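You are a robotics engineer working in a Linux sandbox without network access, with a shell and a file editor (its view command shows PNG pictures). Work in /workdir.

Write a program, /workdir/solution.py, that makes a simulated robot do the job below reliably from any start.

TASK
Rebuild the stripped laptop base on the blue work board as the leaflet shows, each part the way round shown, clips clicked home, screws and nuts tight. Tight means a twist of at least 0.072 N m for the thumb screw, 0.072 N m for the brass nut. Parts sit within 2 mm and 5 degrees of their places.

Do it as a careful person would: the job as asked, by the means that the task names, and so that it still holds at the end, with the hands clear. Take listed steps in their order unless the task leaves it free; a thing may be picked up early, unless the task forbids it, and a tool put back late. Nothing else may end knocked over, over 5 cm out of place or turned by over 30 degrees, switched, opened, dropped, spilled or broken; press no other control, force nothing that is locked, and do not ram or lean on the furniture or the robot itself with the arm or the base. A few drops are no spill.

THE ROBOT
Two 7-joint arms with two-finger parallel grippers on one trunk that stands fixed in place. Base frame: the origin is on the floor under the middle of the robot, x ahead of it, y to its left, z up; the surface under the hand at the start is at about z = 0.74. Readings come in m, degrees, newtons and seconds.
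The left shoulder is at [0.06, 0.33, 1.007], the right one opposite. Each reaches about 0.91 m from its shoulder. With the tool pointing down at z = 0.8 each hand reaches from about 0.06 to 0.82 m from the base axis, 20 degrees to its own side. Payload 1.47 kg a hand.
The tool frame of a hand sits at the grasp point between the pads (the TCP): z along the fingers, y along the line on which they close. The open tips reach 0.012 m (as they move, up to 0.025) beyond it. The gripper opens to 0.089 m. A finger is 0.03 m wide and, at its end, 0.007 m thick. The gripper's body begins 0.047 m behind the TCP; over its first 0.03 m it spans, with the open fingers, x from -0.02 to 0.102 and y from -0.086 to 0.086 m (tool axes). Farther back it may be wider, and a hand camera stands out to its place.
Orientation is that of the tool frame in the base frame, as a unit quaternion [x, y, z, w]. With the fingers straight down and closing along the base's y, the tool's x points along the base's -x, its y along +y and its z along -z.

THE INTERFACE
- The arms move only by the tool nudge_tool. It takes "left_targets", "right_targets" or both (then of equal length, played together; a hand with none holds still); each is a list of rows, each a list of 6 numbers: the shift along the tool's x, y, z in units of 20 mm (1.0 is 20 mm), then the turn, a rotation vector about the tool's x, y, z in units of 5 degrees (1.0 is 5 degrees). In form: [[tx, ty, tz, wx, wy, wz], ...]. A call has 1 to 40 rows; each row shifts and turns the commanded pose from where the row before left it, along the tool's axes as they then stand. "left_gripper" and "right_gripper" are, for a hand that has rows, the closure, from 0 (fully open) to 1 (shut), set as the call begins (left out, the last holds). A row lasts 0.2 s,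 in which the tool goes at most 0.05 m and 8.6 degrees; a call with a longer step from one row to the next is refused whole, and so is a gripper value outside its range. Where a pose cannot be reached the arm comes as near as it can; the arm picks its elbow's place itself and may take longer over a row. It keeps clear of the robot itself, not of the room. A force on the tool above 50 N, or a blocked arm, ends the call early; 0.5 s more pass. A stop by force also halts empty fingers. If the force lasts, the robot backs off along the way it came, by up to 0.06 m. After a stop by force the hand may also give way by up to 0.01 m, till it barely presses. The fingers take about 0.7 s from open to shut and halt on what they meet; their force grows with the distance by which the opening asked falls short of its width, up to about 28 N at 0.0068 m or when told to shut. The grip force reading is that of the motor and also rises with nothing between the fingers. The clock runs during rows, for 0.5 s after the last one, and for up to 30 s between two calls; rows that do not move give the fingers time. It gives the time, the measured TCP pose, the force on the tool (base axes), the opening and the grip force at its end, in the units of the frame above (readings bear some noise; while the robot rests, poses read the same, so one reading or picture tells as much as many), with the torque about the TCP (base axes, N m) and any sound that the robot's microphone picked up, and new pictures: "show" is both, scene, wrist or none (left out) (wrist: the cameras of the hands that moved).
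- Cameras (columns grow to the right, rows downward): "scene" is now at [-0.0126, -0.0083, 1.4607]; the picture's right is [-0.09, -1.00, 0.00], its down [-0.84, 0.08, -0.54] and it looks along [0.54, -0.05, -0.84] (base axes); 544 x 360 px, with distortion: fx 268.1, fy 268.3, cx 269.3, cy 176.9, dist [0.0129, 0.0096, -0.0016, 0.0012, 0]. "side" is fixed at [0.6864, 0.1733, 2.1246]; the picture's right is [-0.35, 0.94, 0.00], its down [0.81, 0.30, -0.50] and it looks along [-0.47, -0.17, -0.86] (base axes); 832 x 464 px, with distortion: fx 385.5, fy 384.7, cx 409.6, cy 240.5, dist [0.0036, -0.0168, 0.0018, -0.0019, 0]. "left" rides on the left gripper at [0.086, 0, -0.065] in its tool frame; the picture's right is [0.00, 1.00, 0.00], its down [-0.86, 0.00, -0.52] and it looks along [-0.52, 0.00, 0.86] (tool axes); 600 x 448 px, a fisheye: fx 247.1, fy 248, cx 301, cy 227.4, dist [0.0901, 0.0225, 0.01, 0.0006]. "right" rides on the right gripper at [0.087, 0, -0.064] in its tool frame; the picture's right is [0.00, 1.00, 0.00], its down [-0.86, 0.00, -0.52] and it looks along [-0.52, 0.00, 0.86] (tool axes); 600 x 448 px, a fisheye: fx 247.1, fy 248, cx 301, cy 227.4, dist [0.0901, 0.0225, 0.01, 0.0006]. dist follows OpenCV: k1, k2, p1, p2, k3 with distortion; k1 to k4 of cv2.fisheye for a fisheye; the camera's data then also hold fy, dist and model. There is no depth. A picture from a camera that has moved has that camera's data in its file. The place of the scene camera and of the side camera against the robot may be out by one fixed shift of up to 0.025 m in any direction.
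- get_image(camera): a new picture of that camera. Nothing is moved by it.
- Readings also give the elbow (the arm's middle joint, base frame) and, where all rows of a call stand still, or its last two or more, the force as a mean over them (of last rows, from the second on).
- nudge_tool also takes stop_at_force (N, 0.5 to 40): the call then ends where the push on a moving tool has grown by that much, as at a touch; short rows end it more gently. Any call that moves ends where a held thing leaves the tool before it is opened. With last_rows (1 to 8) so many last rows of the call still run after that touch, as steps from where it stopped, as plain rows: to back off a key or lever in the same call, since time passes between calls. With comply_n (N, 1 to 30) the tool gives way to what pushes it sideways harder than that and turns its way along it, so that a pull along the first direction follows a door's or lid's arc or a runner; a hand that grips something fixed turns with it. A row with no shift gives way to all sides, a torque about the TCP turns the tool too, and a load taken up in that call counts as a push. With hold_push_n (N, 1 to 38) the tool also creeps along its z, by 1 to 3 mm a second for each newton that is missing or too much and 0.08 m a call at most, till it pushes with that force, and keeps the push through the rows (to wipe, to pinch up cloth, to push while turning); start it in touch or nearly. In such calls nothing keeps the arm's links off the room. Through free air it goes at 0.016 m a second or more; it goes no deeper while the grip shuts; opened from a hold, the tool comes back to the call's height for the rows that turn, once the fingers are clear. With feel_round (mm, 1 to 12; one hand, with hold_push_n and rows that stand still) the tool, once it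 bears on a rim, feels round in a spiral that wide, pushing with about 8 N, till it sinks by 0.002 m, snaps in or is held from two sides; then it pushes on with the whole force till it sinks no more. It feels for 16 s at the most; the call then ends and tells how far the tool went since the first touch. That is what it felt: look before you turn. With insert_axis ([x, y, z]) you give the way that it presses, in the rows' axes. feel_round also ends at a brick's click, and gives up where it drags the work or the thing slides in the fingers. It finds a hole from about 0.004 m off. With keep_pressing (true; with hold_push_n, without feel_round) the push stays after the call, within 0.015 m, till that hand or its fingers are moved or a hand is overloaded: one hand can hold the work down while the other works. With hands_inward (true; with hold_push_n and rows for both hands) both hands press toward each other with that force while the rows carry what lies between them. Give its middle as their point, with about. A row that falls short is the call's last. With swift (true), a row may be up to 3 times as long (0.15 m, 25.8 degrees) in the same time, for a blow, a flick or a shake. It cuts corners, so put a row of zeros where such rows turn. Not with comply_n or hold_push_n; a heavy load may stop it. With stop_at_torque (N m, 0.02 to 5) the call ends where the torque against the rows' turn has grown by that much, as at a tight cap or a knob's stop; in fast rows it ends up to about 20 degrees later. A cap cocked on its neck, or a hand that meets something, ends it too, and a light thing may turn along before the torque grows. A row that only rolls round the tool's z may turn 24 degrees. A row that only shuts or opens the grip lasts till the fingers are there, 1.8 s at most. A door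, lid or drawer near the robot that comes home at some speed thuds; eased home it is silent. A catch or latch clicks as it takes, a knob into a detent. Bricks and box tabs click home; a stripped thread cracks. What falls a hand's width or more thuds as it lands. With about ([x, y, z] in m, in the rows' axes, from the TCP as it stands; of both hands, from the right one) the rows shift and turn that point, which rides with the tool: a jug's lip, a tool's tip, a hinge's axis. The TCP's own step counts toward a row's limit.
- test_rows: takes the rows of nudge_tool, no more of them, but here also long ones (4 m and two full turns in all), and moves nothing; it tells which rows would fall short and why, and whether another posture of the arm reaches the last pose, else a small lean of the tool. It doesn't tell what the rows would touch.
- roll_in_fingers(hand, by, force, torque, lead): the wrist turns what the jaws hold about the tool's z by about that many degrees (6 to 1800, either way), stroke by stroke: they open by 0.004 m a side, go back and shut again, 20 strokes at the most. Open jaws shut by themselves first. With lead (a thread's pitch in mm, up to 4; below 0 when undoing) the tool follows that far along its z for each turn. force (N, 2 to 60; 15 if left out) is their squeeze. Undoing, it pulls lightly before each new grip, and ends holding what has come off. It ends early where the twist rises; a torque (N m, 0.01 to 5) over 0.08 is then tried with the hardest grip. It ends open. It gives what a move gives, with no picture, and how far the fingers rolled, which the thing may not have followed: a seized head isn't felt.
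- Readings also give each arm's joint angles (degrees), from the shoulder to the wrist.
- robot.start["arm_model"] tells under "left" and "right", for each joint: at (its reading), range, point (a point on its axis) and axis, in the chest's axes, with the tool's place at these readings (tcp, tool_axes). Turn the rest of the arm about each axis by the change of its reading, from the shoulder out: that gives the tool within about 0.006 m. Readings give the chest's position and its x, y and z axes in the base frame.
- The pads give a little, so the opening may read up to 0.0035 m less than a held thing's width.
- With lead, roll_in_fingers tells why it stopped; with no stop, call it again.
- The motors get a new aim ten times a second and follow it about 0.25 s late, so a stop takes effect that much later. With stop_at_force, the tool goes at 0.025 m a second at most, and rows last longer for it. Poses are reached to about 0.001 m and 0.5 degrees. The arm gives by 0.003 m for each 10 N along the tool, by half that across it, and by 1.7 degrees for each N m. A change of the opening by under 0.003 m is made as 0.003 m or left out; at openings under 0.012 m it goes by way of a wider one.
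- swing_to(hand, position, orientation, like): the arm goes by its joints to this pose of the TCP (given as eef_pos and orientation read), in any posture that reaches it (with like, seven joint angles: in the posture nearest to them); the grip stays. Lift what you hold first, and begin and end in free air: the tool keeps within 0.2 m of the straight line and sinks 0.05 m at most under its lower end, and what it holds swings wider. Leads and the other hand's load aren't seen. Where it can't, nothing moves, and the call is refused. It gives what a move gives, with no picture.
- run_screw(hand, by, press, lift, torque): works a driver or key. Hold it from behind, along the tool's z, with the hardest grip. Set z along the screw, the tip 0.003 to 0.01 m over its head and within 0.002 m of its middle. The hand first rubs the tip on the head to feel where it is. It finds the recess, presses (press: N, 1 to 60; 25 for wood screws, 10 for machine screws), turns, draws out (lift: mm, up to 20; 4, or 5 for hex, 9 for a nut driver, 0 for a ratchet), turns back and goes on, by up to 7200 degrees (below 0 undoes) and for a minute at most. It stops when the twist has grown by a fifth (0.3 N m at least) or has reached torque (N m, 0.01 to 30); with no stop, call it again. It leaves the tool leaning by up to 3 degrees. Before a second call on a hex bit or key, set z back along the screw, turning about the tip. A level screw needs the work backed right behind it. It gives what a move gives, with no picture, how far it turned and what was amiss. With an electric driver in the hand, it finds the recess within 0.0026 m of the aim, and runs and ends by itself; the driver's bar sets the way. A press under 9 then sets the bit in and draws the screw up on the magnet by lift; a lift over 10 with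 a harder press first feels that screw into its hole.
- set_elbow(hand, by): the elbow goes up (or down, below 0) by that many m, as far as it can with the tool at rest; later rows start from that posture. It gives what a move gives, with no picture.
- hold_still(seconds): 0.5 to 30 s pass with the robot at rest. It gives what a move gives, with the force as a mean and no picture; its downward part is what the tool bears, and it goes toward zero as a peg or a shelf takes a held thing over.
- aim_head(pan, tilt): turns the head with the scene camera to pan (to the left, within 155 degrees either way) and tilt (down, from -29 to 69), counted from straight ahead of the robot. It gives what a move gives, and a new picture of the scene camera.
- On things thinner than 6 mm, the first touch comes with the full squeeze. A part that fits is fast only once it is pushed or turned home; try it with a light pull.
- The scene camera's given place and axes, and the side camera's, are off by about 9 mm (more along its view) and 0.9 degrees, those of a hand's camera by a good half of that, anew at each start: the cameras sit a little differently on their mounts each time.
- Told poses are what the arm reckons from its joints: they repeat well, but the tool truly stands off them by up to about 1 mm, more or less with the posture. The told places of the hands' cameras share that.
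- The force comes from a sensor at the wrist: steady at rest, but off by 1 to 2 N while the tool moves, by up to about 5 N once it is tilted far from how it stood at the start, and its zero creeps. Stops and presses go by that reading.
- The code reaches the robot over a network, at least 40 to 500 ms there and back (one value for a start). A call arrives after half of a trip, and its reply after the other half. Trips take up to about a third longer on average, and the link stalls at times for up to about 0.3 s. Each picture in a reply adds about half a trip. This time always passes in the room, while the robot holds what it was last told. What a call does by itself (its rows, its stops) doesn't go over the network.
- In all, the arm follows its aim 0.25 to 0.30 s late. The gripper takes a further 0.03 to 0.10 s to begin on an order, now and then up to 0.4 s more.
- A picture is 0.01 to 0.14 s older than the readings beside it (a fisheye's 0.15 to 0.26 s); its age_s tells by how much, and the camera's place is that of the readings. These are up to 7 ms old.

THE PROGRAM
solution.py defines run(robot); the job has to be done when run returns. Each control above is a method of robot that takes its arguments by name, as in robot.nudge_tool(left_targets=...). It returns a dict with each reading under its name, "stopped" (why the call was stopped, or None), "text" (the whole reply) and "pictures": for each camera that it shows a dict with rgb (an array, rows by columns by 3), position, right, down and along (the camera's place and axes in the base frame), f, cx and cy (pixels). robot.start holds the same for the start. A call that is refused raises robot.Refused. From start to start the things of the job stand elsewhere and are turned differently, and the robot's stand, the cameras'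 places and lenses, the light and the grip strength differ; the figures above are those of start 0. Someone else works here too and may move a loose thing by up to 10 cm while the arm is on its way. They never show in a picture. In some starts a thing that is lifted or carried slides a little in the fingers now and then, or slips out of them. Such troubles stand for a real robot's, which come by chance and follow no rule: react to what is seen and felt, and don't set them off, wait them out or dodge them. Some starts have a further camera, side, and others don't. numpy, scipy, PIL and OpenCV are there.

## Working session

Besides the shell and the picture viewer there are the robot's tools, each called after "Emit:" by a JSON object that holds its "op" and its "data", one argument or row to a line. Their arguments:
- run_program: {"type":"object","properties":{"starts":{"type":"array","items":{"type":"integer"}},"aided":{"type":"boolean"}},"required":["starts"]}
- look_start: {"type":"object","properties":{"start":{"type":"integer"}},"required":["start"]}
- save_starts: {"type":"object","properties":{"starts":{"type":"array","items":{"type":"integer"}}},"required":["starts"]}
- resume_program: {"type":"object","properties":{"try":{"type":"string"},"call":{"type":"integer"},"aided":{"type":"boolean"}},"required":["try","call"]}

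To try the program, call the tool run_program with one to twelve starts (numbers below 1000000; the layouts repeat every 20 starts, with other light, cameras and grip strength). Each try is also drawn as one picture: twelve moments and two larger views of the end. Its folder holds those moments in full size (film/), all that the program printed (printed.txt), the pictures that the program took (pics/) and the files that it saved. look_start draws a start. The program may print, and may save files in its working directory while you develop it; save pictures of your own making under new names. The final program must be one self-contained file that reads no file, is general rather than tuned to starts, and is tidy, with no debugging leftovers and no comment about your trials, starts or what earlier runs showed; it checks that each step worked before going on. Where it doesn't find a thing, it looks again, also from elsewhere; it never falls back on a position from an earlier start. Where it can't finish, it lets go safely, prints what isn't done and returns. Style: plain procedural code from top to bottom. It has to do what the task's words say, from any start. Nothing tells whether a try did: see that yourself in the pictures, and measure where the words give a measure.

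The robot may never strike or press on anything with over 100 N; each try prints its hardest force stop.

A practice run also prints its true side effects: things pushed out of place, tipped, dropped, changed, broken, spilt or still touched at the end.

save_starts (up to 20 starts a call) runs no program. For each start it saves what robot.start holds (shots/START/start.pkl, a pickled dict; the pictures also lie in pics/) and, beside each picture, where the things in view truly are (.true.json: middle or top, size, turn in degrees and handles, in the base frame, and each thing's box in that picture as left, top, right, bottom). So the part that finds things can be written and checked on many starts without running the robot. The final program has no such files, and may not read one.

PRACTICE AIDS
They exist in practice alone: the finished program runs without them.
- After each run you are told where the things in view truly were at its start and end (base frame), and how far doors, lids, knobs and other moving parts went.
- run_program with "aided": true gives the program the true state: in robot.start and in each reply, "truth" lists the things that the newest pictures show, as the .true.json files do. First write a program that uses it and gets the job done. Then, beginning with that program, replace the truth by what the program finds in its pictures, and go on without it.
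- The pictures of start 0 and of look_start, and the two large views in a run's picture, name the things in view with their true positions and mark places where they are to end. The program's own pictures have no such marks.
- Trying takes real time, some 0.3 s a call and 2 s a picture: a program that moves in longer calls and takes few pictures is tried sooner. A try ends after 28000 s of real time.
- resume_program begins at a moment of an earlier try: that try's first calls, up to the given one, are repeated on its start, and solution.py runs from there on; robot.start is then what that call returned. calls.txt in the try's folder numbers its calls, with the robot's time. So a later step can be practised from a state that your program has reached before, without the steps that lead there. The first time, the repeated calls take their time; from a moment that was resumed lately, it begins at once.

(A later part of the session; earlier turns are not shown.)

View /tmp/a.png

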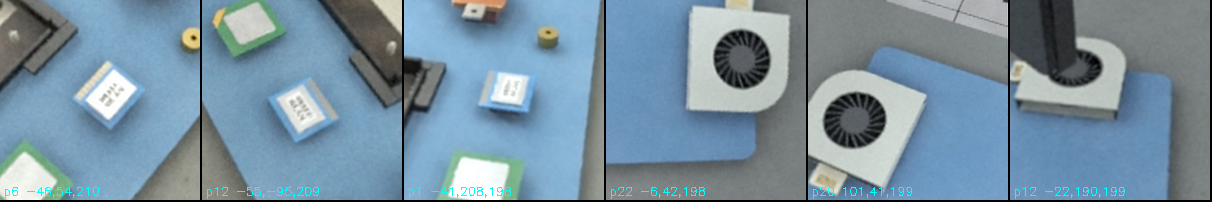

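```bash
cd /workdir/dev; ls; wc -l p*.py; cat mk.sh build.sh; cat p1_geom.py
```

```text
ba.py
ba_left.pkl
ba_right.pkl
base.py
build.sh
cal_005_start0.pkl
cal_006_start0.pkl
col0.pkl
col1.pkl
colstat.py
core.py
cs2.py
data.py
devhead.py
e1.py
e2.py
e_run.py
found008_0.pkl
found008_2.pkl
found008_3.pkl
found008_4.pkl
found008_5.pkl
found008_9.pkl
gt.py
gt008_0.pkl
gt008_2.pkl
gt008_3.pkl
gt008_4.pkl
gt008_5.pkl
gt008_9.pkl
jt.py
mfit.py
mk.sh
mkrun.py
mot.py
mounts008.pkl
old
p1_geom.py
p2_models.py
p2b_colour.py
p2c_tones.py
p3_fit.py
p4_robot.py
p5_look.py
p6_calib.py
p7_plan.py
p8_about.py
p9_handle.py
rep.py
t.py
t1.py
t2.py
t2h.py
tc.py
tf.py
ts.py
view.py
   94 p1_geom.py
  205 p2_models.py
   32 p2b_colour.py
   31 p2c_tones.py
  152 p3_fit.py
  139 p4_robot.py
  296 p5_look.py
   33 p6_calib.py
  174 p7_plan.py
  176 p8_about.py
  299 p9_handle.py
 1631 total
cd /workdir/dev; cat p1_geom.py p2_models.py p2b_colour.py p2c_tones.py p3_fit.py $(ls p[4-9]*.py 2>/dev/null) > core.py
cd /workdir/dev; sh mk.sh; cat core.py devhead.py $1 > ../solution.py; python -c "import ast;ast.parse(open('../solution.py').read())"; python -m pyflakes ../solution.py 2>/dev/null
"""Rebuilds the stripped laptop base, part by part, in the order of the leaflet."""
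import itertools
import math

import cv2
import numpy as np
from scipy.optimize import least_squares
from scipy.spatial.transform import Rotation

# Lengths are in mm and angles in degrees; metres appear only in the talk with the robot.
# A pose is a 4 x 4 matrix. A part's own frame has its origin under the part's middle and
# the axes that the laptop base has when the part is fitted: x to the back, y to the left.


# ---------------------------------------------------------------- poses and cameras

def shift(x=0.0, y=0.0, z=0.0):
    pose = np.eye(4)
    pose[:3, 3] = x, y, z
    return pose


def spin(vector):
    pose = np.eye(4)
    pose[:3, :3] = Rotation.from_rotvec(vector, degrees=True).as_matrix()
    return pose


def turn(axis, angle):
    return spin(np.eye(3)["xyz".index(axis)] * angle)


def inverse(pose):
    return np.linalg.inv(pose)


def carry(pose, points):
    return np.asarray(points, float) @ pose[:3, :3].T + pose[:3, 3]


def unit(vectors):
    return vectors / (np.linalg.norm(vectors, axis=-1, keepdims=True) + 1e-12)


def rotation_of(pose):
    return Rotation.from_matrix(pose[:3, :3]).as_rotvec(degrees=True)


def yaw_of(pose):
    return math.degrees(math.atan2(pose[1, 0] - pose[0, 1], pose[0, 0] + pose[1, 1]))


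def tilt_of(pose):
    return math.degrees(math.acos(np.clip(pose[2, 2], -1, 1)))


def close(first, second, distance, angle):
    off = inverse(first) @ second
    return np.linalg.norm(off[:3, 3]) <= distance and np.linalg.norm(rotation_of(off)) <= angle


def frame(origin, z, x):
    """A pose with its z along a direction and its x as near as can be to another."""
    pose = shift(*origin)
    y = unit(np.cross(z, x))
    pose[:3, :3] = np.array([np.cross(y, unit(z)), y, unit(z)]).T
    return pose


def wrap(angle, period=360.0):
    return (angle + period / 2) % period - period / 2


def project(view, points):
    """Pixels at which a view shows points that are given in the robot's frame."""
    q = (np.asarray(points, float) - view["pose"][:3, 3]) @ view["pose"][:3, :3]
    k = view["dist"]
    if view["model"] == "fisheye":
        radius = np.hypot(q[..., 0], q[..., 1]) + 1e-9
        angle = np.arctan2(radius, q[..., 2])
        a2 = angle * angle
        scale = angle * (1 + a2 * (k[0] + a2 * (k[1] + a2 * (k[2] + a2 * k[3])))) / radius
    else:
        depth = np.maximum(q[..., 2], 1e-3)
        r2 = np.minimum((q[..., 0] ** 2 + q[..., 1] ** 2) / depth ** 2, 4.0)
        scale = (1 + r2 * (k[0] + r2 * k[1])) / depth
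    return np.stack([q[..., 0] * scale * view["f"] + view["cx"], q[..., 1] * scale * view["fy"] + view["cy"]], -1)


def sample(image, pixels):
    pixels = pixels.astype(np.float32)
    return cv2.remap(image, pixels[..., 0], pixels[..., 1], cv2.INTER_LINEAR, borderMode=cv2.BORDER_REPLICATE)
```

```bash
cd /workdir/dev; cat p2_models.py
```

```text
# ---------------------------------------------------------------- shapes of the things

def prism(ring, z0, z1, top, side=None, place=np.eye(4)):
    """A convex solid: an anticlockwise outline raised from z0 to z1. With z0 == z1 it is a print."""
    ring = np.array(ring, float)
    count = len(ring)
    along = unit(np.roll(ring, -1, 0) - ring)
    normals = np.r_[np.c_[along[:, 1], -along[:, 0], np.zeros(count)], [[0, 0, 1], [0, 0, -1]]]
    printed = z0 == z1
    upper = carry(place, np.c_[ring, np.full(count, z1 + 0.02 * printed)])
    lower = carry(place, np.c_[ring, np.full(count, z0)])
    normals = normals @ place[:3, :3].T
    edges = []
    for i in range(count):
        j = (i + 1) % count
        edges.append((upper[i], upper[j], normals[-2], normals[-2] if printed else normals[i], True))
        if not printed:
            edges.append((lower[i], lower[j], normals[-1], normals[i], True))
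            edges.append((lower[j], upper[j], normals[i], normals[j], normals[i] @ normals[j] < 0.6))
    corners = np.r_[upper, lower]
    middle = (corners.min(0) + corners.max(0)) / 2
    return {"normals": normals, "limits": np.sum(normals * np.r_[upper, upper[:1], lower[:1]], 1),
            "colours": [side or top] * count + [top, side or top], "edges": edges, "corners": corners,
            "middle": middle, "radius": np.linalg.norm(corners - middle, axis=1).max(), "printed": printed}


def arc(x, y, radius, first, last, count):
    angles = np.radians(np.linspace(first, last, count))
    return list(zip(x + radius * np.cos(angles), y + radius * np.sin(angles)))


def box(x0, x1, y0, y1, z0, z1, top, side=None, corner=0.0):
    ring = [(x1, y1), (x0, y1), (x0, y0), (x1, y0)]
    if corner:
        inset = [(x1 - corner, y1 - corner), (x0 + corner, y1 - corner), (x0 + corner, y0 + corner), (x1 - corner, y0 + corner)]
        ring = [p for i, (x, y) in enumerate(inset) for p in arc(x, y, corner, 90 * i, 90 * i + 90, 4)]
    return prism(ring, z0, z1, top, side)


def disc(x, y, radius, z0, z1, top, side=None, place=np.eye(4)):
    count = 24 if radius > 3 else 12
    return prism(arc(x, y, radius * (1 + 3.3 / count ** 2), 0, 360 - 360 / count, count), z0, z1, top, side, place)


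def oval(half_length, radius, z, colour):
    return prism(arc(0, half_length - radius, radius, 0, 180, 9) + arc(0, radius - half_length, radius, 180, 360, 9), z, z, colour)


def pipe(points, z, radius, colour):
    solids = []
    for (x0, y0), (x1, y1) in zip(points, points[1:]):
        place = shift(x0, y0, z) @ turn("z", math.degrees(math.atan2(y1 - y0, x1 - x0))) @ turn("y", 90)
        solids.append(disc(0, 0, radius, -0.4, math.hypot(x1 - x0, y1 - y0) + 0.4, colour, place=place))
    return solids


def guides(x0, x1, y0, y1, z0, z1, leg, colour):
    """Four angles round the corners of a rectangle."""
    solids = []
    for x, inward_x in ((x0, 1), (x1, -1)):
        for y, inward_y in ((y0, 1), (y1, -1)):
            for length_x, length_y in ((leg, 0), (0, leg)):
                solids.append(box(*sorted([x - 2 * inward_x, x + length_x * inward_x]),
                                  *sorted([y - 2 * inward_y, y + length_y * inward_y]), z0, z1, colour))
    return solids


SHAPES = {
    "base": [
        box(-105, 105, -150, 150, -3, 0, "shell"),
        box(55, 97, -62, 130, 0, 0, "panel"), box(42, 94, -130, -78, 0, 0, "panel"),
        box(-76, 38, -145, 34.5, 0, 0, "panel"), box(-68, 22, 47, 113.5, 0, 0, "panel"),
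        box(-57, 13, 98, 104, 0, 1.6, "black"), box(-57, 13, 56, 62, 0, 1.6, "black"),
        box(17.5, 20.5, 65, 95, 0, 5.5, "any"), box(28, 42, 80, 90, 0, 4.4, "plastic"),
        box(-55, 5, 141, 145.5, 0, 4.4, "plastic"), box(27, 45.7, 128.2, 149, 0, 4.3, "any"),
        *[disc(x, y, 4, 0, 4.4, "plastic") for x, y in ((35, 98), (35, 72), (1, 128), (-51, 128))],
        *[disc(x, y, 3.4, 0, 7, "plastic") for x, y in ((28, -138), (6, -20), (-46, -20), (-54, -100), (-8, -92))],
        *[disc(x, y, 4.9, 0, 7, "plastic") for x, y in ((28, 22), (-64, -138))],
        *[disc(x, y, 2, 0, 13, "any") for x, y in ((28, 22), (-64, -138))],
        *[disc(-90, y, 2.2, 0, 9, "any") for y in (130, 70, -70, -130)],
        *[box(x - 4.4, x + 4.4, y - 4.4, y + 4.4, 0, 7, "brass", "plastic", 1.5) for x, y in ((28, -66), (-64, 22))],
        *guides(52, 100, -66.5, 134.5, 0, 6.8, 16, "plastic"), *guides(39.7, 96.3, -132.3, -75.7, 0, 5.2, 10, "plastic"),
        *guides(-61.4, 17.4, 52.6, 107.4, 0, 5.5, 10, "plastic"),
        *[box(x0, x1, y, y + 2.7, 0, 11.4, "shell") for x0, x1, y in ((48.5, 105, 147.3), (-105, -64, 147.3), (0, 105, -150), (-105, -47, -150))],
        box(102.3, 105, -150, -67, 0, 11.4, "shell"), box(95, 105, 140, 150, 0, 14.3, "shell"), box(95, 105, -150, -145, 0, 14.3, "shell"),
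        *[box(*sorted([x * x0, x * 113.5]), *sorted([y * y0, y * 158.5]), -3, 3.5, "shell")
          for x in (1, -1) for y in (1, -1) for x0, y0 in ((106, 120.5), (75, 151))]],
    "fan": [
        prism(arc(10, 10, 18, 0, 90, 8) + [(-28, 28), (-28, -28), (28, -28)], 0, 10, "casing", "black"),
        disc(-1, 1, 16.7, 10, 10, "black"),
        box(-39, -28, -8, 8, 0, 3, "cream")],
    "speaker": [
        box(-8, 8, -24, 24, 0, 13, "charcoal", "black", corner=2),
        box(-6, 6, 24, 35, 0, 4.5, "blue"), box(-6, 6, -35, -24, 0, 4.5, "blue"),
        disc(0, 29.7, 2.3, 4.5, 4.5, "hole"), disc(0, -29.7, 2.3, 4.5, 4.5, "hole"),
        oval(15.4, 5.6, 13.2, "trim"), oval(12.9, 3.9, 13.21, "charcoal")],
    "drive": [
        box(-39, 39, -27, 27, 0, 8, "white", "black", corner=2),
        box(23, 33, -22, 22, 8, 8, "blue"),
        box(35, 39, -13, 13, 8, 8, "gold")],
    "switch card": [
        box(-8, 8, -18, 18, 0, 2, "orange", corner=2),
        box(-7, 7, -7, 7, 2, 9, "steel"),
        disc(0, 0, 4, 9, 9, "black"),
        disc(0, 13, 1.75, 2, 2, "hole"), disc(0, -13, 1.75, 2, 2, "hole")],
    "port card": [
        box(-32, 32, -11, 11, 0, 1.6, "red", corner=2),
        box(3, 17, -3, 11, 1.6, 8.6, "steel"), box(-17, -3, -3, 11, 1.6, 8.6, "steel"),
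        disc(26, -6, 1.8, 1.6, 1.6, "hole"), disc(-26, -6, 1.8, 1.6, 1.6, "hole")],
    "jack": [
        box(-7, 7, -8, 8, 0, 13, "black"),
        box(-7, 7, 2.2, 8, 13, 13, "orange"),
        box(-5, -1, -7.8, -4.4, 13, 13, "red"),
        disc(0, 6.5, 4.6, 8, 8, "orange", place=turn("z", 180) @ turn("x", 90)),
        disc(0, 6.5, 2.6, 8.01, 8.01, "hole", place=turn("z", 180) @ turn("x", 90))],
    "mainboard": [
        box(-54, 54, -88, 88, 0, 1.6, "green", corner=3),
        *[disc(x, y, 5.2, 1.6, 1.6, "ring") for x, y in ((46, 80), (-46, 80), (46, -8), (-46, -80))],
        box(13, 35, 8, 68, 1.6, 4.6, "bed"), box(-39, -17, 8, 68, 1.6, 4.6, "bed"),
        box(39.8, 43.6, 11, 65, 1.6, 5.1, "cream"), box(-12.4, -8.6, 11, 65, 1.6, 5.1, "cream"),
        box(-10, 30, -54, -14, 1.6, 4.8, "cream"),
        box(-44.5, -23.5, -38, -14, 1.6, 4.6, "bed"),
        disc(-32, -59, 10, 1.6, 3.6, "bed"), box(-38, -26, -61, -57, 3.6, 3.6, "gold"),
        box(35.4, 44, -48.6, -19.6, 1.6, 8.6, "plastic"),
        box(7, 15, -88, -74, 1.6, 7.6, "steel"), box(-10, 5, -88, -74, 1.6, 8.6, "steel"), box(-28, -13, -88, -74, 1.6, 13.6, "steel"),
        *[disc(10, y, 3, 1.6, 8, "brass") for y in (-6, -62)], *[disc(10, y, 1.4, 8, 13, "steel") for y in (-6, -62)],
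        *guides(8.7, 39.3, 3.7, 72.3, 1.6, 6.6, 7, "steel"), *guides(-43.3, -12.7, 3.7, 72.3, 1.6, 6.6, 7, "steel"),
        *guides(-47.8, -20.2, -41.3, -10.7, 1.6, 6.5, 6, "steel")],
    "screw": [
        disc(0, 0, 6.15, -9.6, -1.8, "any", "knurl", turn("x", 180)), disc(0, 0, 3.5, 0, 1.8, "knurl"), disc(0, 0, 1.45, -5.2, 0, "knurl")],
    "processor": [
        prism([(17.5, 17.5), (-11.5, 17.5), (-17.5, 11.5), (-17.5, -17.5), (17.5, -17.5)], 0, 1.5, "green"),
        prism([(-6.5, 17.5), (-11.5, 17.5), (-17.5, 11.5), (-17.5, 6.5)], 1.5, 1.5, "gold"),
        box(-11, 12.6, -12.6, 11, 1.5, 2.7, "white", corner=1.5)],
    "heat sink": [
        box(-16.7, 16.7, -19.7, 19.7, 0, 2, "copper", corner=1),
        box(-6, 6, 19.7, 34, 0, 1.6, "steel"), box(-6, 6, -34, -19.7, 0, 1.6, "steel"),
        disc(0, 28, 1.9, 1.6, 1.6, "hole"), disc(0, -28, 1.9, 1.6, 1.6, "hole"),
        box(51, 100, -52.3, -42, -17, 1.5, "fins"),
        *pipe([(-13, 0), (16, 0), (28, -2.5), (35, -9), (38, -19), (39, -33), (43, -43), (54, -47), (100, -47)], 4.8, 2.9, "copper")],
    "nut": [
        disc(0, 0, 6.25, 2, 10, "brass", "dull brass"), disc(0, 0, 6.1, -2, -2, "brass", place=turn("x", 180)),
        disc(0, 0, 3.5, -2, 0, "brass", "dull brass", turn("x", 180)),
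        disc(0, 0, 1.6, 10, 10, "hole"), disc(0, 0, 1.6, 0, 0, "hole", place=turn("x", 180))],
    "memory": [
        box(-15, 15, -34, 34, 0, 3, "green"),
        box(11, 15, -31.5, 9, 3, 3, "gold"), box(11, 15, 13, 32, 3, 3, "gold"),
        *[box(-12.4, 6.5, y - 6.5, y + 6.5, 3, 4.2, "black") for y in (-24, -8, 8, 24)]],
    "cell": [disc(0, 0, 10, 0, 3.2, "white", "steel")],
    "radio card": [
        box(-13.5, 13.5, -15, 15, 0, 1.4, "blue"),
        box(9.5, 13.5, -13.5, 13.5, 1.4, 1.4, "any"),
        box(-10, 7, -12, 12, 1.4, 2.9, "white")],
    "battery": [
        box(-24, 24, -100, 100, 0, 18, "black", corner=1),
        box(-18.1, 18.1, -22, 78.3, 18, 18, "white"), box(-18.1, 18.1, 78.3, 92.2, 18, 18, "red"),
        box(-24, -17, -76, -54, 18, 18, "gold")],
    "board": [box(-200, 140, -440, 440, -11, -3, "board", "hole")],
    "pad": [box(-11, 11, -13, 13, 0, 17, "pink")],
    "sticker": [box(-6.5, 6.5, -45, 45, 0, 0.1, "cream")],
    "foam": [
        box(-11, 11, -45, 45, 0, 9, "pink"),
        disc(0, 25, 1.7, 9, 9, "hole"), disc(0, -25, 1.7, 9, 9, "hole")],
}


# The ways in which a thing can lie, if there are more than one.
LIES = {
    "speaker": [np.eye(4), turn("y", 25), turn("y", 90)],
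    "jack": [np.eye(4), turn("y", 90), turn("y", -90), turn("x", 90), turn("x", -90), turn("y", 180)],
    "nut": [np.eye(4), turn("y", 90)],
    "screw": [turn("y", 90)],
    "heat sink": [np.eye(4), spin([-4, -9, 0])],
}

ROUND = ("screw", "nut", "cell")
SMALL = ("screw", "nut", "jack", "speaker")

# The turn about its own upright axis after which a thing looks the same again, if less than a full turn.
PERIODS = {"switch card": 180, "foam": 180, "sticker": 180}

# Turns after which a thing looks much the same, so that they have to be tried out.
QUARTERS = [turn("z", angle) for angle in (90, 180, 270)]
LOOKALIKES = {
    "fan": QUARTERS, "processor": QUARTERS, "radio card": QUARTERS, "switch card": [], "cell": [],
    "heat sink": [spin([8, 0, 0]), spin([-8, 0, 0]), spin([0, 8, 0]), spin([0, -8, 0])],
    "speaker": [turn("y", angle) for angle in (25, -25, 90, -90, 180)],
    "jack": [spin(vector) for vector in Rotation.create_group("O").as_rotvec(degrees=True)],
    "screw": [turn("z", angle) @ turn("y", 90) for angle in range(0, 360, 30)],
    "nut": [turn("z", angle) @ turn("y", 90) for angle in range(0, 360, 30)] + [np.eye(4), turn("y", 180)],
}


def corners_of(solids, pose=np.eye(4)):
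    return carry(pose, np.concatenate([solid["corners"] for solid in solids]))


def middle_of(name, pose):
    return carry(pose, SHAPES[name][0]["middle"])


def solids_of(thing):
    return thing.get("solids") or SHAPES[thing["name"]]
```

```bash
cd /workdir/dev; cat p2b_colour.py p2c_tones.py p3_fit.py
```

```text
# ---------------------------------------------------------------- colours

# Usual brightness, blueness and greenness of each material, then the spread of each.
COLOURS = {
    "any": (0.00, 0.10, 0.00, 0.90, 0.70, 0.30),
    "hole": (-0.80, 0.10, 0.00, 0.55, 0.70, 0.18),
    "shell": (-0.85, 0.05, -0.01, 0.38, 0.07, 0.03),
    "panel": (0.39, 0.05, 0.02, 0.14, 0.04, 0.02),
    "plastic": (-0.22, 0.09, 0.01, 0.38, 0.05, 0.03),
    "casing": (0.39, 0.11, 0.03, 0.12, 0.05, 0.02),
    "black": (-0.75, 0.20, 0.00, 0.33, 0.13, 0.03),
    "charcoal": (-0.62, 0.16, 0.00, 0.28, 0.05, 0.025),
    "bed": (-0.50, 0.16, 0.02, 0.25, 0.06, 0.06),
    "cream": (0.35, 0.00, 0.05, 0.25, 0.13, 0.04),
    "blue": (0.03, 0.96, 0.06, 0.23, 0.14, 0.04),
    "trim": (0.20, 0.12, 0.01, 0.30, 0.05, 0.02),
    "steel": (0.20, 0.10, 0.02, 0.42, 0.15, 0.06),
    "knurl": (0.08, 0.17, 0.01, 0.36, 0.10, 0.02),
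    "white": (0.56, 0.17, 0.00, 0.15, 0.04, 0.02),
    "gold": (0.23, -0.38, 0.15, 0.25, 0.18, 0.05),
    "orange": (0.07, -0.72, 0.15, 0.21, 0.17, 0.05),
    "red": (-0.17, -0.59, -0.35, 0.19, 0.21, 0.08),
    "green": (-0.13, 0.28, 0.30, 0.27, 0.09, 0.09),
    "ring": (0.09, -0.16, 0.02, 0.38, 0.27, 0.03),
    "copper": (0.05, -0.59, -0.03, 0.29, 0.16, 0.03),
    "fins": (-0.77, -0.33, -0.09, 0.37, 0.36, 0.06),
    "brass": (0.00, -0.45, 0.18, 0.40, 0.18, 0.07),
    "pink": (0.35, -0.06, -0.16, 0.20, 0.05, 0.02),
    "board": (-0.10, 0.73, 0.02, 0.20, 0.06, 0.02),
    "table": (-0.16, 0.11, 0.01, 0.17, 0.06, 0.02),
    "dull brass": (-0.45, -0.20, 0.14, 0.35, 0.30, 0.06),
}
COLOUR_NAMES = list(COLOURS)
COLOUR_TABLE = np.array(list(COLOURS.values()), np.float32)


def tones_of(picture):
    """Brightness, blueness and greenness of each pixel, in light that is evened out by the blue board's colour."""
    small = cv2.resize(picture, None, fx=0.125, fy=0.125, interpolation=cv2.INTER_AREA) + 4
    logs = np.log(small)
    blueness = logs[..., 2] - logs[..., 0]
    board = (blueness > 0.45) & (blueness < 1.2) & (small[..., 1] > 40) & (small[..., 1] > small[..., 0] * 1.2)
    gains = np.ones(3)
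    if board.sum() > 20:
        middle = np.median(logs[board], 0)
        board &= np.abs(logs - middle).max(2) < 0.5
        weight = cv2.GaussianBlur(board.astype(np.float32), (0, 0), 7)
        shading = cv2.GaussianBlur((logs - middle).mean(2) * board, (0, 0), 7) / (weight + 0.05)
        gains = np.exp(-cv2.resize(shading, picture.shape[1::-1]))[..., None] * (np.array([75, 115, 165]) / np.exp(middle))
    red, green, blue = np.log(picture * gains + 10).astype(np.float32).transpose(2, 0, 1)
    return np.dstack([(red + green + blue) / 3 - 4.8, blue - red, green - (red + blue) / 2])


def likeness(tones, colours):
    table = COLOUR_TABLE[colours]
    return 0.1 + 0.9 * np.exp(-0.25 * np.sum(((tones - table[..., :3]) / table[..., 3:]) ** 2, -1))


def density(tones, middle, spread):
    """A bell with long tails: how usual these tones are for a colour."""
    return (1 + np.sum(((tones - middle) / spread) ** 2, -1) / 5) ** -4 / np.prod(spread, -1)


# ---------------------------------------------------------------- fitting a shape to pictures

def cast(solids, eye, targets):
    """First solid face on the line from the eye to each target: its colour, and the share of the way to it."""
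    lines = targets - eye
    lengths = np.linalg.norm(lines, axis=1)
    nearest = np.full(len(targets), np.inf)
    colours = np.full(len(targets), COLOUR_NAMES.index("any"))
    for solid in solids:
        to_middle = solid["middle"] - eye
        near = np.flatnonzero(to_middle @ to_middle - (lines @ to_middle / lengths) ** 2 <= solid["radius"] ** 2)
        if len(near) == 0:
            continue
        rates = lines[near] @ solid["normals"].T
        rates[np.abs(rates) < 1e-9] = 1e-9
        shares = (solid["limits"] - solid["normals"] @ eye) / rates
        entries = np.where(rates < 0, shares, -np.inf)
        faces = entries.argmax(1)
        entry = entries.max(1)
        hit = (entry > 0) & (entry < np.where(rates > 0, shares, np.inf).min(1)) & (entry < nearest[near])
        nearest[near[hit]] = entry[hit]
        colours[near[hit]] = np.array([COLOUR_NAMES.index(c) for c in solid["colours"]])[faces[hit]]
    return colours, nearest


def in_sight(view, points, blockers=()):
    """Which points lie in the usable part of the picture with no finger or other blocker before them."""
    pixels = project(view, points)
    height, width = view["tones"].shape[:2]
    seen = (pixels[:, 0] > 5) & (pixels[:, 0] < width - 6) & (pixels[:, 1] > 5) & (pixels[:, 1] < height - 6)
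    if view["model"] == "fisheye":
        seen &= (np.hypot(pixels[:, 0] - width / 2, pixels[:, 1] - height / 2) < 0.49 * width) & (pixels[:, 1] < 0.87 * height)
    for solids, pose in list(view["blockers"]) + list(blockers):
        back = inverse(pose)
        seen &= cast(solids, carry(back, view["pose"][:3, 3]), carry(back, points))[1] > 1
    return seen


def outline(solids, pose, view, blockers=(), most=450):
    """Points on the edges that the view shows, with each edge's direction and the colours to both sides."""
    eye = carry(inverse(pose), view["pose"][:3, 3])
    start, end, first, second, sharp = (np.array(column) for column in zip(*[e for s in solids for e in s["edges"]]))
    faces_first, faces_second = np.sum((eye - start) * first, 1) > 0, np.sum((eye - start) * second, 1) > 0
    shown = (faces_first != faces_second) | (faces_first & sharp)
    start, end = start[shown], end[shown]
    lengths = np.linalg.norm(end - start, axis=1)
    pixel = np.linalg.norm(start.mean(0) - eye) / view["f"]
    steps = np.arange(0.3 * pixel, lengths.sum(), max(1.2 * pixel, lengths.sum() / (2 * most)))
    index = np.searchsorted(np.cumsum(lengths), steps)
    along = unit(end - start)[index]
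    points = end[index] - along * (np.cumsum(lengths)[index] - steps)[:, None]
    distances = np.linalg.norm(points - eye, axis=1)
    aside = unit(np.cross(along, points - eye)) * (distances / view["f"])[:, None]
    colours, shares = cast(solids, eye, np.r_[points - 1.2 * aside, points + 1.2 * aside, points - 0.2 * aside, points + 0.2 * aside])
    colours, shares = colours.reshape(4, -1), shares.reshape(4, -1)
    keep = (shares[2:].min(0) > 1 - 1.5 / distances) & (colours[0] != colours[1]) & np.all(colours[:2] == colours[2:], 0)
    keep &= in_sight(view, carry(pose, points), blockers)
    return points[keep], along[keep], aside[keep], colours[0, keep], colours[1, keep]


def edge_strengths(solids, pose, view, reach, blockers=()):
    """For each outline point, how much the picture looks like that edge at steps along its normal."""
    points, along, aside, before, after = outline(solids, pose, view, blockers)
    if len(points) < 8:
        return None
    pixels = project(view, carry(pose, points))
    tangents = unit(project(view, carry(pose, points + 0.1 * along)) - pixels)
    normals = np.c_[-tangents[:, 1], tangents[:, 0]]
    normals *= np.sign(np.sum(normals * (project(view, carry(pose, points + aside)) - pixels), 1))[:, None]
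    steps = np.arange(-reach - 2, reach + 2.01, 0.5)
    line = pixels[:, None] + normals[:, None] * steps[:, None]
    grey = sum(sample(view["picture"], line + tangents[:, None] * k) for k in (-0.8, 0, 0.8)) / 3
    slopes = np.linalg.norm(grey[:, 5:-3] - grey[:, 3:-5], axis=2)
    tones = sample(view["tones"], line)
    match = 1.0
    for near, far, colours, beyond in ((tones[:, :-8], tones[:, 8:], before, after), (tones[:, 8:], tones[:, :-8], after, before)):
        match = match * likeness(near, colours[:, None])
        match[beyond == 0] *= 1.05 - 0.6 * likeness(far[beyond == 0], colours[beyond == 0, None])
    return {"points": points, "pixels": pixels, "normals": normals, "steps": steps[4:-4], "slopes": slopes,
            "strengths": slopes / (slopes + 12) * match}


def edge_offsets(edges, expected, reach):
    """The likeliest place of each edge along its normal, to a fraction of a pixel, and its weight."""
    slopes, steps = edges["slopes"], edges["steps"]
    peaks = np.zeros(slopes.shape, bool)
    peaks[:, 1:-1] = (slopes[:, 1:-1] >= slopes[:, :-2]) & (slopes[:, 1:-1] > slopes[:, 2:])
    rated = edges["strengths"] * peaks / (1 + ((steps - expected[:, None]) / reach) ** 4)
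    rows, best = np.arange(len(slopes)), np.clip(rated.argmax(1), 1, len(steps) - 2)
    left, middle, right = slopes[rows, best - 1], slopes[rows, best], slopes[rows, best + 1]
    return steps[best] + 0.25 * np.clip((left - right) / np.minimum(left - 2 * middle + right, -1e-6), -1, 1), rated[rows, best]


def common_offset(edges, reach):
    """The shift of the whole outline in the picture that suits all edges best, as offsets along the normals."""
    grid = np.arange(-reach, reach + 0.1, 0.75)
    shifts = np.array([(u, v) for u in grid for v in grid if math.hypot(u, v) <= reach])
    offsets = edges["normals"] @ shifts.T
    columns = np.clip(np.rint((offsets - edges["steps"][0]) * 2).astype(int), 0, len(edges["steps"]) - 1)
    totals = np.take_along_axis(edges["strengths"], columns, 1).sum(0)
    return offsets[:, np.argmax(totals * (1 - 0.1 * np.sum(shifts ** 2, 1) / reach ** 2))]


def adjust(scene, spreads, reaches, searches=True):
    """Least squares on edges. scene(values) lists (solids, pose, view, blockers); spreads are the values' priors.

    Returns the values and the share of outline points that ended on an edge of the picture."""
    spreads = np.array(spreads, float)
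    values, agreement = np.zeros(len(spreads)), 0.0
    for stage, reach in enumerate(reaches):
        found = []
        for number, (solids, pose, view, blockers) in enumerate(scene(values)):
            edges = edge_strengths(solids, pose, view, reach + 1, blockers)
            if edges:
                rough = searches and stage == 0
                expected = common_offset(edges, reach) if rough else np.zeros(len(edges["points"]))
                offsets, weights = edge_offsets(edges, expected, min(reach, 2.5) if rough else reach)
                found.append((number, edges, offsets, weights))
        if not found:
            return values, 0.0

        def misses(trial):
            placed = scene(trial)
            return np.concatenate([np.sum((project(placed[n][2], carry(placed[n][1], e["points"])) - e["pixels"]) * e["normals"], 1) - o
                                   for n, e, o, _ in found])

        weights = np.concatenate([w for *_, w in found])
        errors = misses(values)
        rates = np.array([(misses(values + 0.01 * step) - errors) / 0.01 for step in np.eye(len(values))]).T
        change = np.zeros(len(values))
        for softness in np.geomspace(reach, max(0.4, reach / 4), 5):
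            trust = 2 * weights / (1 + ((errors + rates @ change) / softness) ** 2)
            change = -np.linalg.solve((rates.T * trust) @ rates + np.diag(spreads ** -2), (rates.T * trust) @ errors + values / spreads ** 2)
        values = values + change
        agreement = float(np.mean(np.minimum(weights / 0.15, 1) * np.exp(-(errors + rates @ change) ** 2)))
    return values, agreement


def fit(solids, pose, views, spreads, reaches=(6, 3, 2, 1.5), axes=np.eye(4), blockers=()):
    """Refines a pose. The spreads limit its shifts along and turns about the given axes, through its middle."""
    corners = np.concatenate([s["corners"] for s in solids])
    pivot = shift(*carry(pose, corners.mean(0)))
    pivot[:3, :3] = axes[:3, :3]
    local = inverse(pivot) @ pose

    def moved(values):
        return pivot @ shift(*values[:3]) @ spin(values[3:]) @ local

    values, agreement = adjust(lambda v: [(solids, moved(v), view, blockers) for view in views], spreads, reaches)
    return moved(values), agreement
```

```bash
cd /workdir/dev; cat p4_robot.py p6_calib.py
```

```text
# ---------------------------------------------------------------- moving the hands

HANDS = ("left", "right")
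DOWN = np.diag([-1.0, 1.0, -1.0, 1.0])
FULL_GAP = 88.8
REACH = 712.0
STILL = [0.0] * 6

world = {}


def ask(control, **arguments):
    reply = getattr(world["robot"], control)(**arguments)
    world["readings"].update(reply)
    world["clicks"] += "snap" in reply["text"] or "click" in reply["text"]
    return reply


def side_of(hand):
    return 1 if hand == "left" else -1


def other_hand(hand):
    return HANDS[1 - HANDS.index(hand)]


def reading(hand, name):
    return np.array(world["readings"][f"{hand}_{name}"], float)


def tool_pose(hand):
    pose = shift(*1000 * reading(hand, "eef_pos"))
    pose[:3, :3] = Rotation.from_quat(reading(hand, "orientation")).as_matrix()
    return pose


def gap_of(hand):
    return 1000 * float(reading(hand, "finger_gap"))


def tip_length(gap):
    """How far the fingertips reach beyond the tool's point; they swing on an arc as they close."""
    return math.sqrt(54.5 ** 2 - (gap / 2 - 8.5) ** 2) - 29


def fingers(gap, margin=0.0):
    """The two fingers as solids in the tool's frame: pad, backing and link."""
    solids = []
    for half_width, inner, outer, behind, length in ((15, 0, 7, 0, 40), (11, 7, 14, 17, 43), (20, 3, 48, 45, 50)):
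        end = tip_length(gap) - behind + margin
        for side in (1, -1):
            y0, y1 = sorted([side * (gap / 2 + inner - margin), side * (gap / 2 + outer + margin)])
            solids.append(box(-half_width - margin, half_width + margin, y0, y1, end - length, end, "black"))
    return solids


def from_shoulder(hand, point):
    """Distance and bearing of a point from a hand's shoulder, seen from above."""
    x, y = np.array(point[:2]) - 1000 * np.array(world["readings"]["arm_model"][hand]["point"][0][:2])
    return math.hypot(x, y), math.degrees(math.atan2(y, x))


def wrist_angle(hand, pose):
    """The turn of the wrist that a pose needs, from 0 to 360; the wrist cannot pass from one end to the other."""
    return (yaw_of(pose @ DOWN) - from_shoulder(hand, pose[:3, 3])[1]) % 360


def present_wrist_angle(hand):
    joint = reading(hand, "joint angles")[6]
    by_joint = 180 + side_of(hand) * joint
    return by_joint + wrap(wrist_angle(hand, tool_pose(hand)) - by_joint)


def upright(hand, point, wrist):
    """The tool pointing down at a point, with the wrist at the given angle."""
    return shift(*point) @ turn("z", wrist + from_shoulder(hand, point)[1]) @ DOWN


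def aim_of(hand):
    """The pose that the motors aim at. Rows count from it, and the tool stands within a millimetre of it."""
    tool = tool_pose(hand)
    aim = world["aims"].get(hand, tool)
    return aim if close(aim, tool, 1.4, 1.5) else tool


def rows_through(hand, stops, stride):
    """Rows that take a hand from where it is through the given poses, turning the way that its wrist allows."""
    poses, wrist, rows = [aim_of(hand)], present_wrist_angle(hand), []
    for stop in stops:
        start = poses[-1]
        yaws = [yaw_of(pose @ DOWN) for pose in (start, stop)]
        leans = [rotation_of(turn("z", -yaw) @ pose @ DOWN) for yaw, pose in zip(yaws, (start, stop))]
        swing = from_shoulder(hand, stop[:3, 3])[1] - from_shoulder(hand, start[:3, 3])[1]
        twist = wrap(yaws[1] - yaws[0])
        if abs(wrist + twist - swing - 180) > max(192, abs(wrist - 180) + 8):
            twist -= math.copysign(360, wrist + twist - swing - 180)
        wrist += twist - swing
        way = stop[:3, 3] - start[:3, 3]
        count = math.ceil(max(np.linalg.norm(way) / stride, math.hypot(twist, np.linalg.norm(leans[1] - leans[0])) / 8.2, 1))
        for share in np.arange(1, count + 1) / count:
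            poses.append(shift(*start[:3, 3] + share * way) @ turn("z", yaws[0] + share * twist)
                         @ spin(leans[0] + share * (leans[1] - leans[0])) @ DOWN)
    for before, after in zip(poses, poses[1:]):
        step = inverse(before) @ after
        rows.append(np.r_[step[:3, 3] / 20, rotation_of(step) / 5].tolist())
    return rows


def closure(gap):
    return float(np.clip(1 - gap / FULL_GAP, 0, 1))


def move(paths, gaps=None, stride=45.0, rest=0, **options):
    """Takes each hand through its list of poses, then rests for some rows. Returns the last reply."""
    rows = {hand: rows_through(hand, stops, stride) for hand, stops in paths.items()}
    count = max(len(r) for r in rows.values()) + rest
    options.update({f"{hand}_gripper": closure(gap) for hand, gap in (gaps or {}).items()})
    for first in range(0, count, 40):
        reply = ask("nudge_tool", **{f"{hand}_targets": (r + [STILL] * count)[first:min(first + 40, count)] for hand, r in rows.items()}, **options)
        if reply["stopped"]:
            break
    for hand, stops in paths.items():
        off = inverse(stops[-1]) @ tool_pose(hand)
        world["aims"][hand] = stops[-1] @ shift(*off[:3, 3] * [0.25, 0.25, 1 if reply["stopped"] else 0.25]) @ spin(0.25 * rotation_of(off))
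    return reply


def set_gap(hand, gap):
    return ask("nudge_tool", **{f"{hand}_targets": [STILL], f"{hand}_gripper": closure(gap)})


def ease_posture(hand, pose):
    """Goes to a pose in free air with the elbow above the line from shoulder to hand."""
    side = side_of(hand)
    like = [-side * from_shoulder(hand, pose[:3, 3])[1], 5, 0, 110, 0, 65, side * (wrist_angle(hand, pose) - 180)]
    ask("swing_to", hand=hand, position=(pose[:3, 3] / 1000).tolist(), orientation=Rotation.from_matrix(pose[:3, :3]).as_quat().tolist(), like=like)
    world["aims"][hand] = pose


# ---------------------------------------------------------------- calibrating the hand cameras

def remounted(view, mount):
    return {**view, "pose": view["tool"] @ mount}


def solve_mount(views, base):
    """How a hand's camera really sits, and where the base lies, from views of the base at several wrist angles."""
    solids, mount, spreads = SHAPES["base"], world["mounts"][views[0]["camera"]], np.array([8, 8, 8, 1, 1, 1, 20, 20, 0.05, 0.1, 0.1, 5])
    marks = np.array([(60, 0, 0), (-60, 0, 0), (0, -120, 0), (0, 60, 0)])

    def changed(values):
        return mount @ shift(*values[:3]) @ spin(values[3:6]), base @ shift(*values[6:9]) @ spin(values[9:])

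    def misses(values):
        trial, pose = changed(values)
        gaps = [carry(view["tool"] @ trial @ from_camera, marks) - carry(pose, marks) for view, from_camera in seen]
        return np.r_[np.ravel(gaps), values / spreads]

    def scene(values):
        trial, pose = changed(values)
        return [(solids, pose, remounted(view, trial), ()) for view in views]

    for _ in range(2):
        seen = []
        for view in (remounted(view, mount) for view in views):
            guesses = [base] + candidates("base", [view], base[:2, 3], (30, 30), base[2, 3] - 3, 1)
            pose, agreement = max((fit(solids, guess, [view], [8, 8, 8, 1.5, 1.5, 2], (16, 8, 4, 2, 1.5)) for guess in guesses), key=lambda f: f[1])
            if agreement > 0.45:
                seen.append((view, inverse(view["pose"]) @ pose))
        mount, base = changed(least_squares(misses, np.zeros(12), loss="soft_l1", f_scale=0.5).x)
    values, agreement = adjust(scene, [3, 3, 3, 1, 1, 1, 3, 3, 0.01, 0.05, 0.05, 1], (3, 2, 1.5), False)
    return (*changed(values), agreement * len(seen) / len(views))
```

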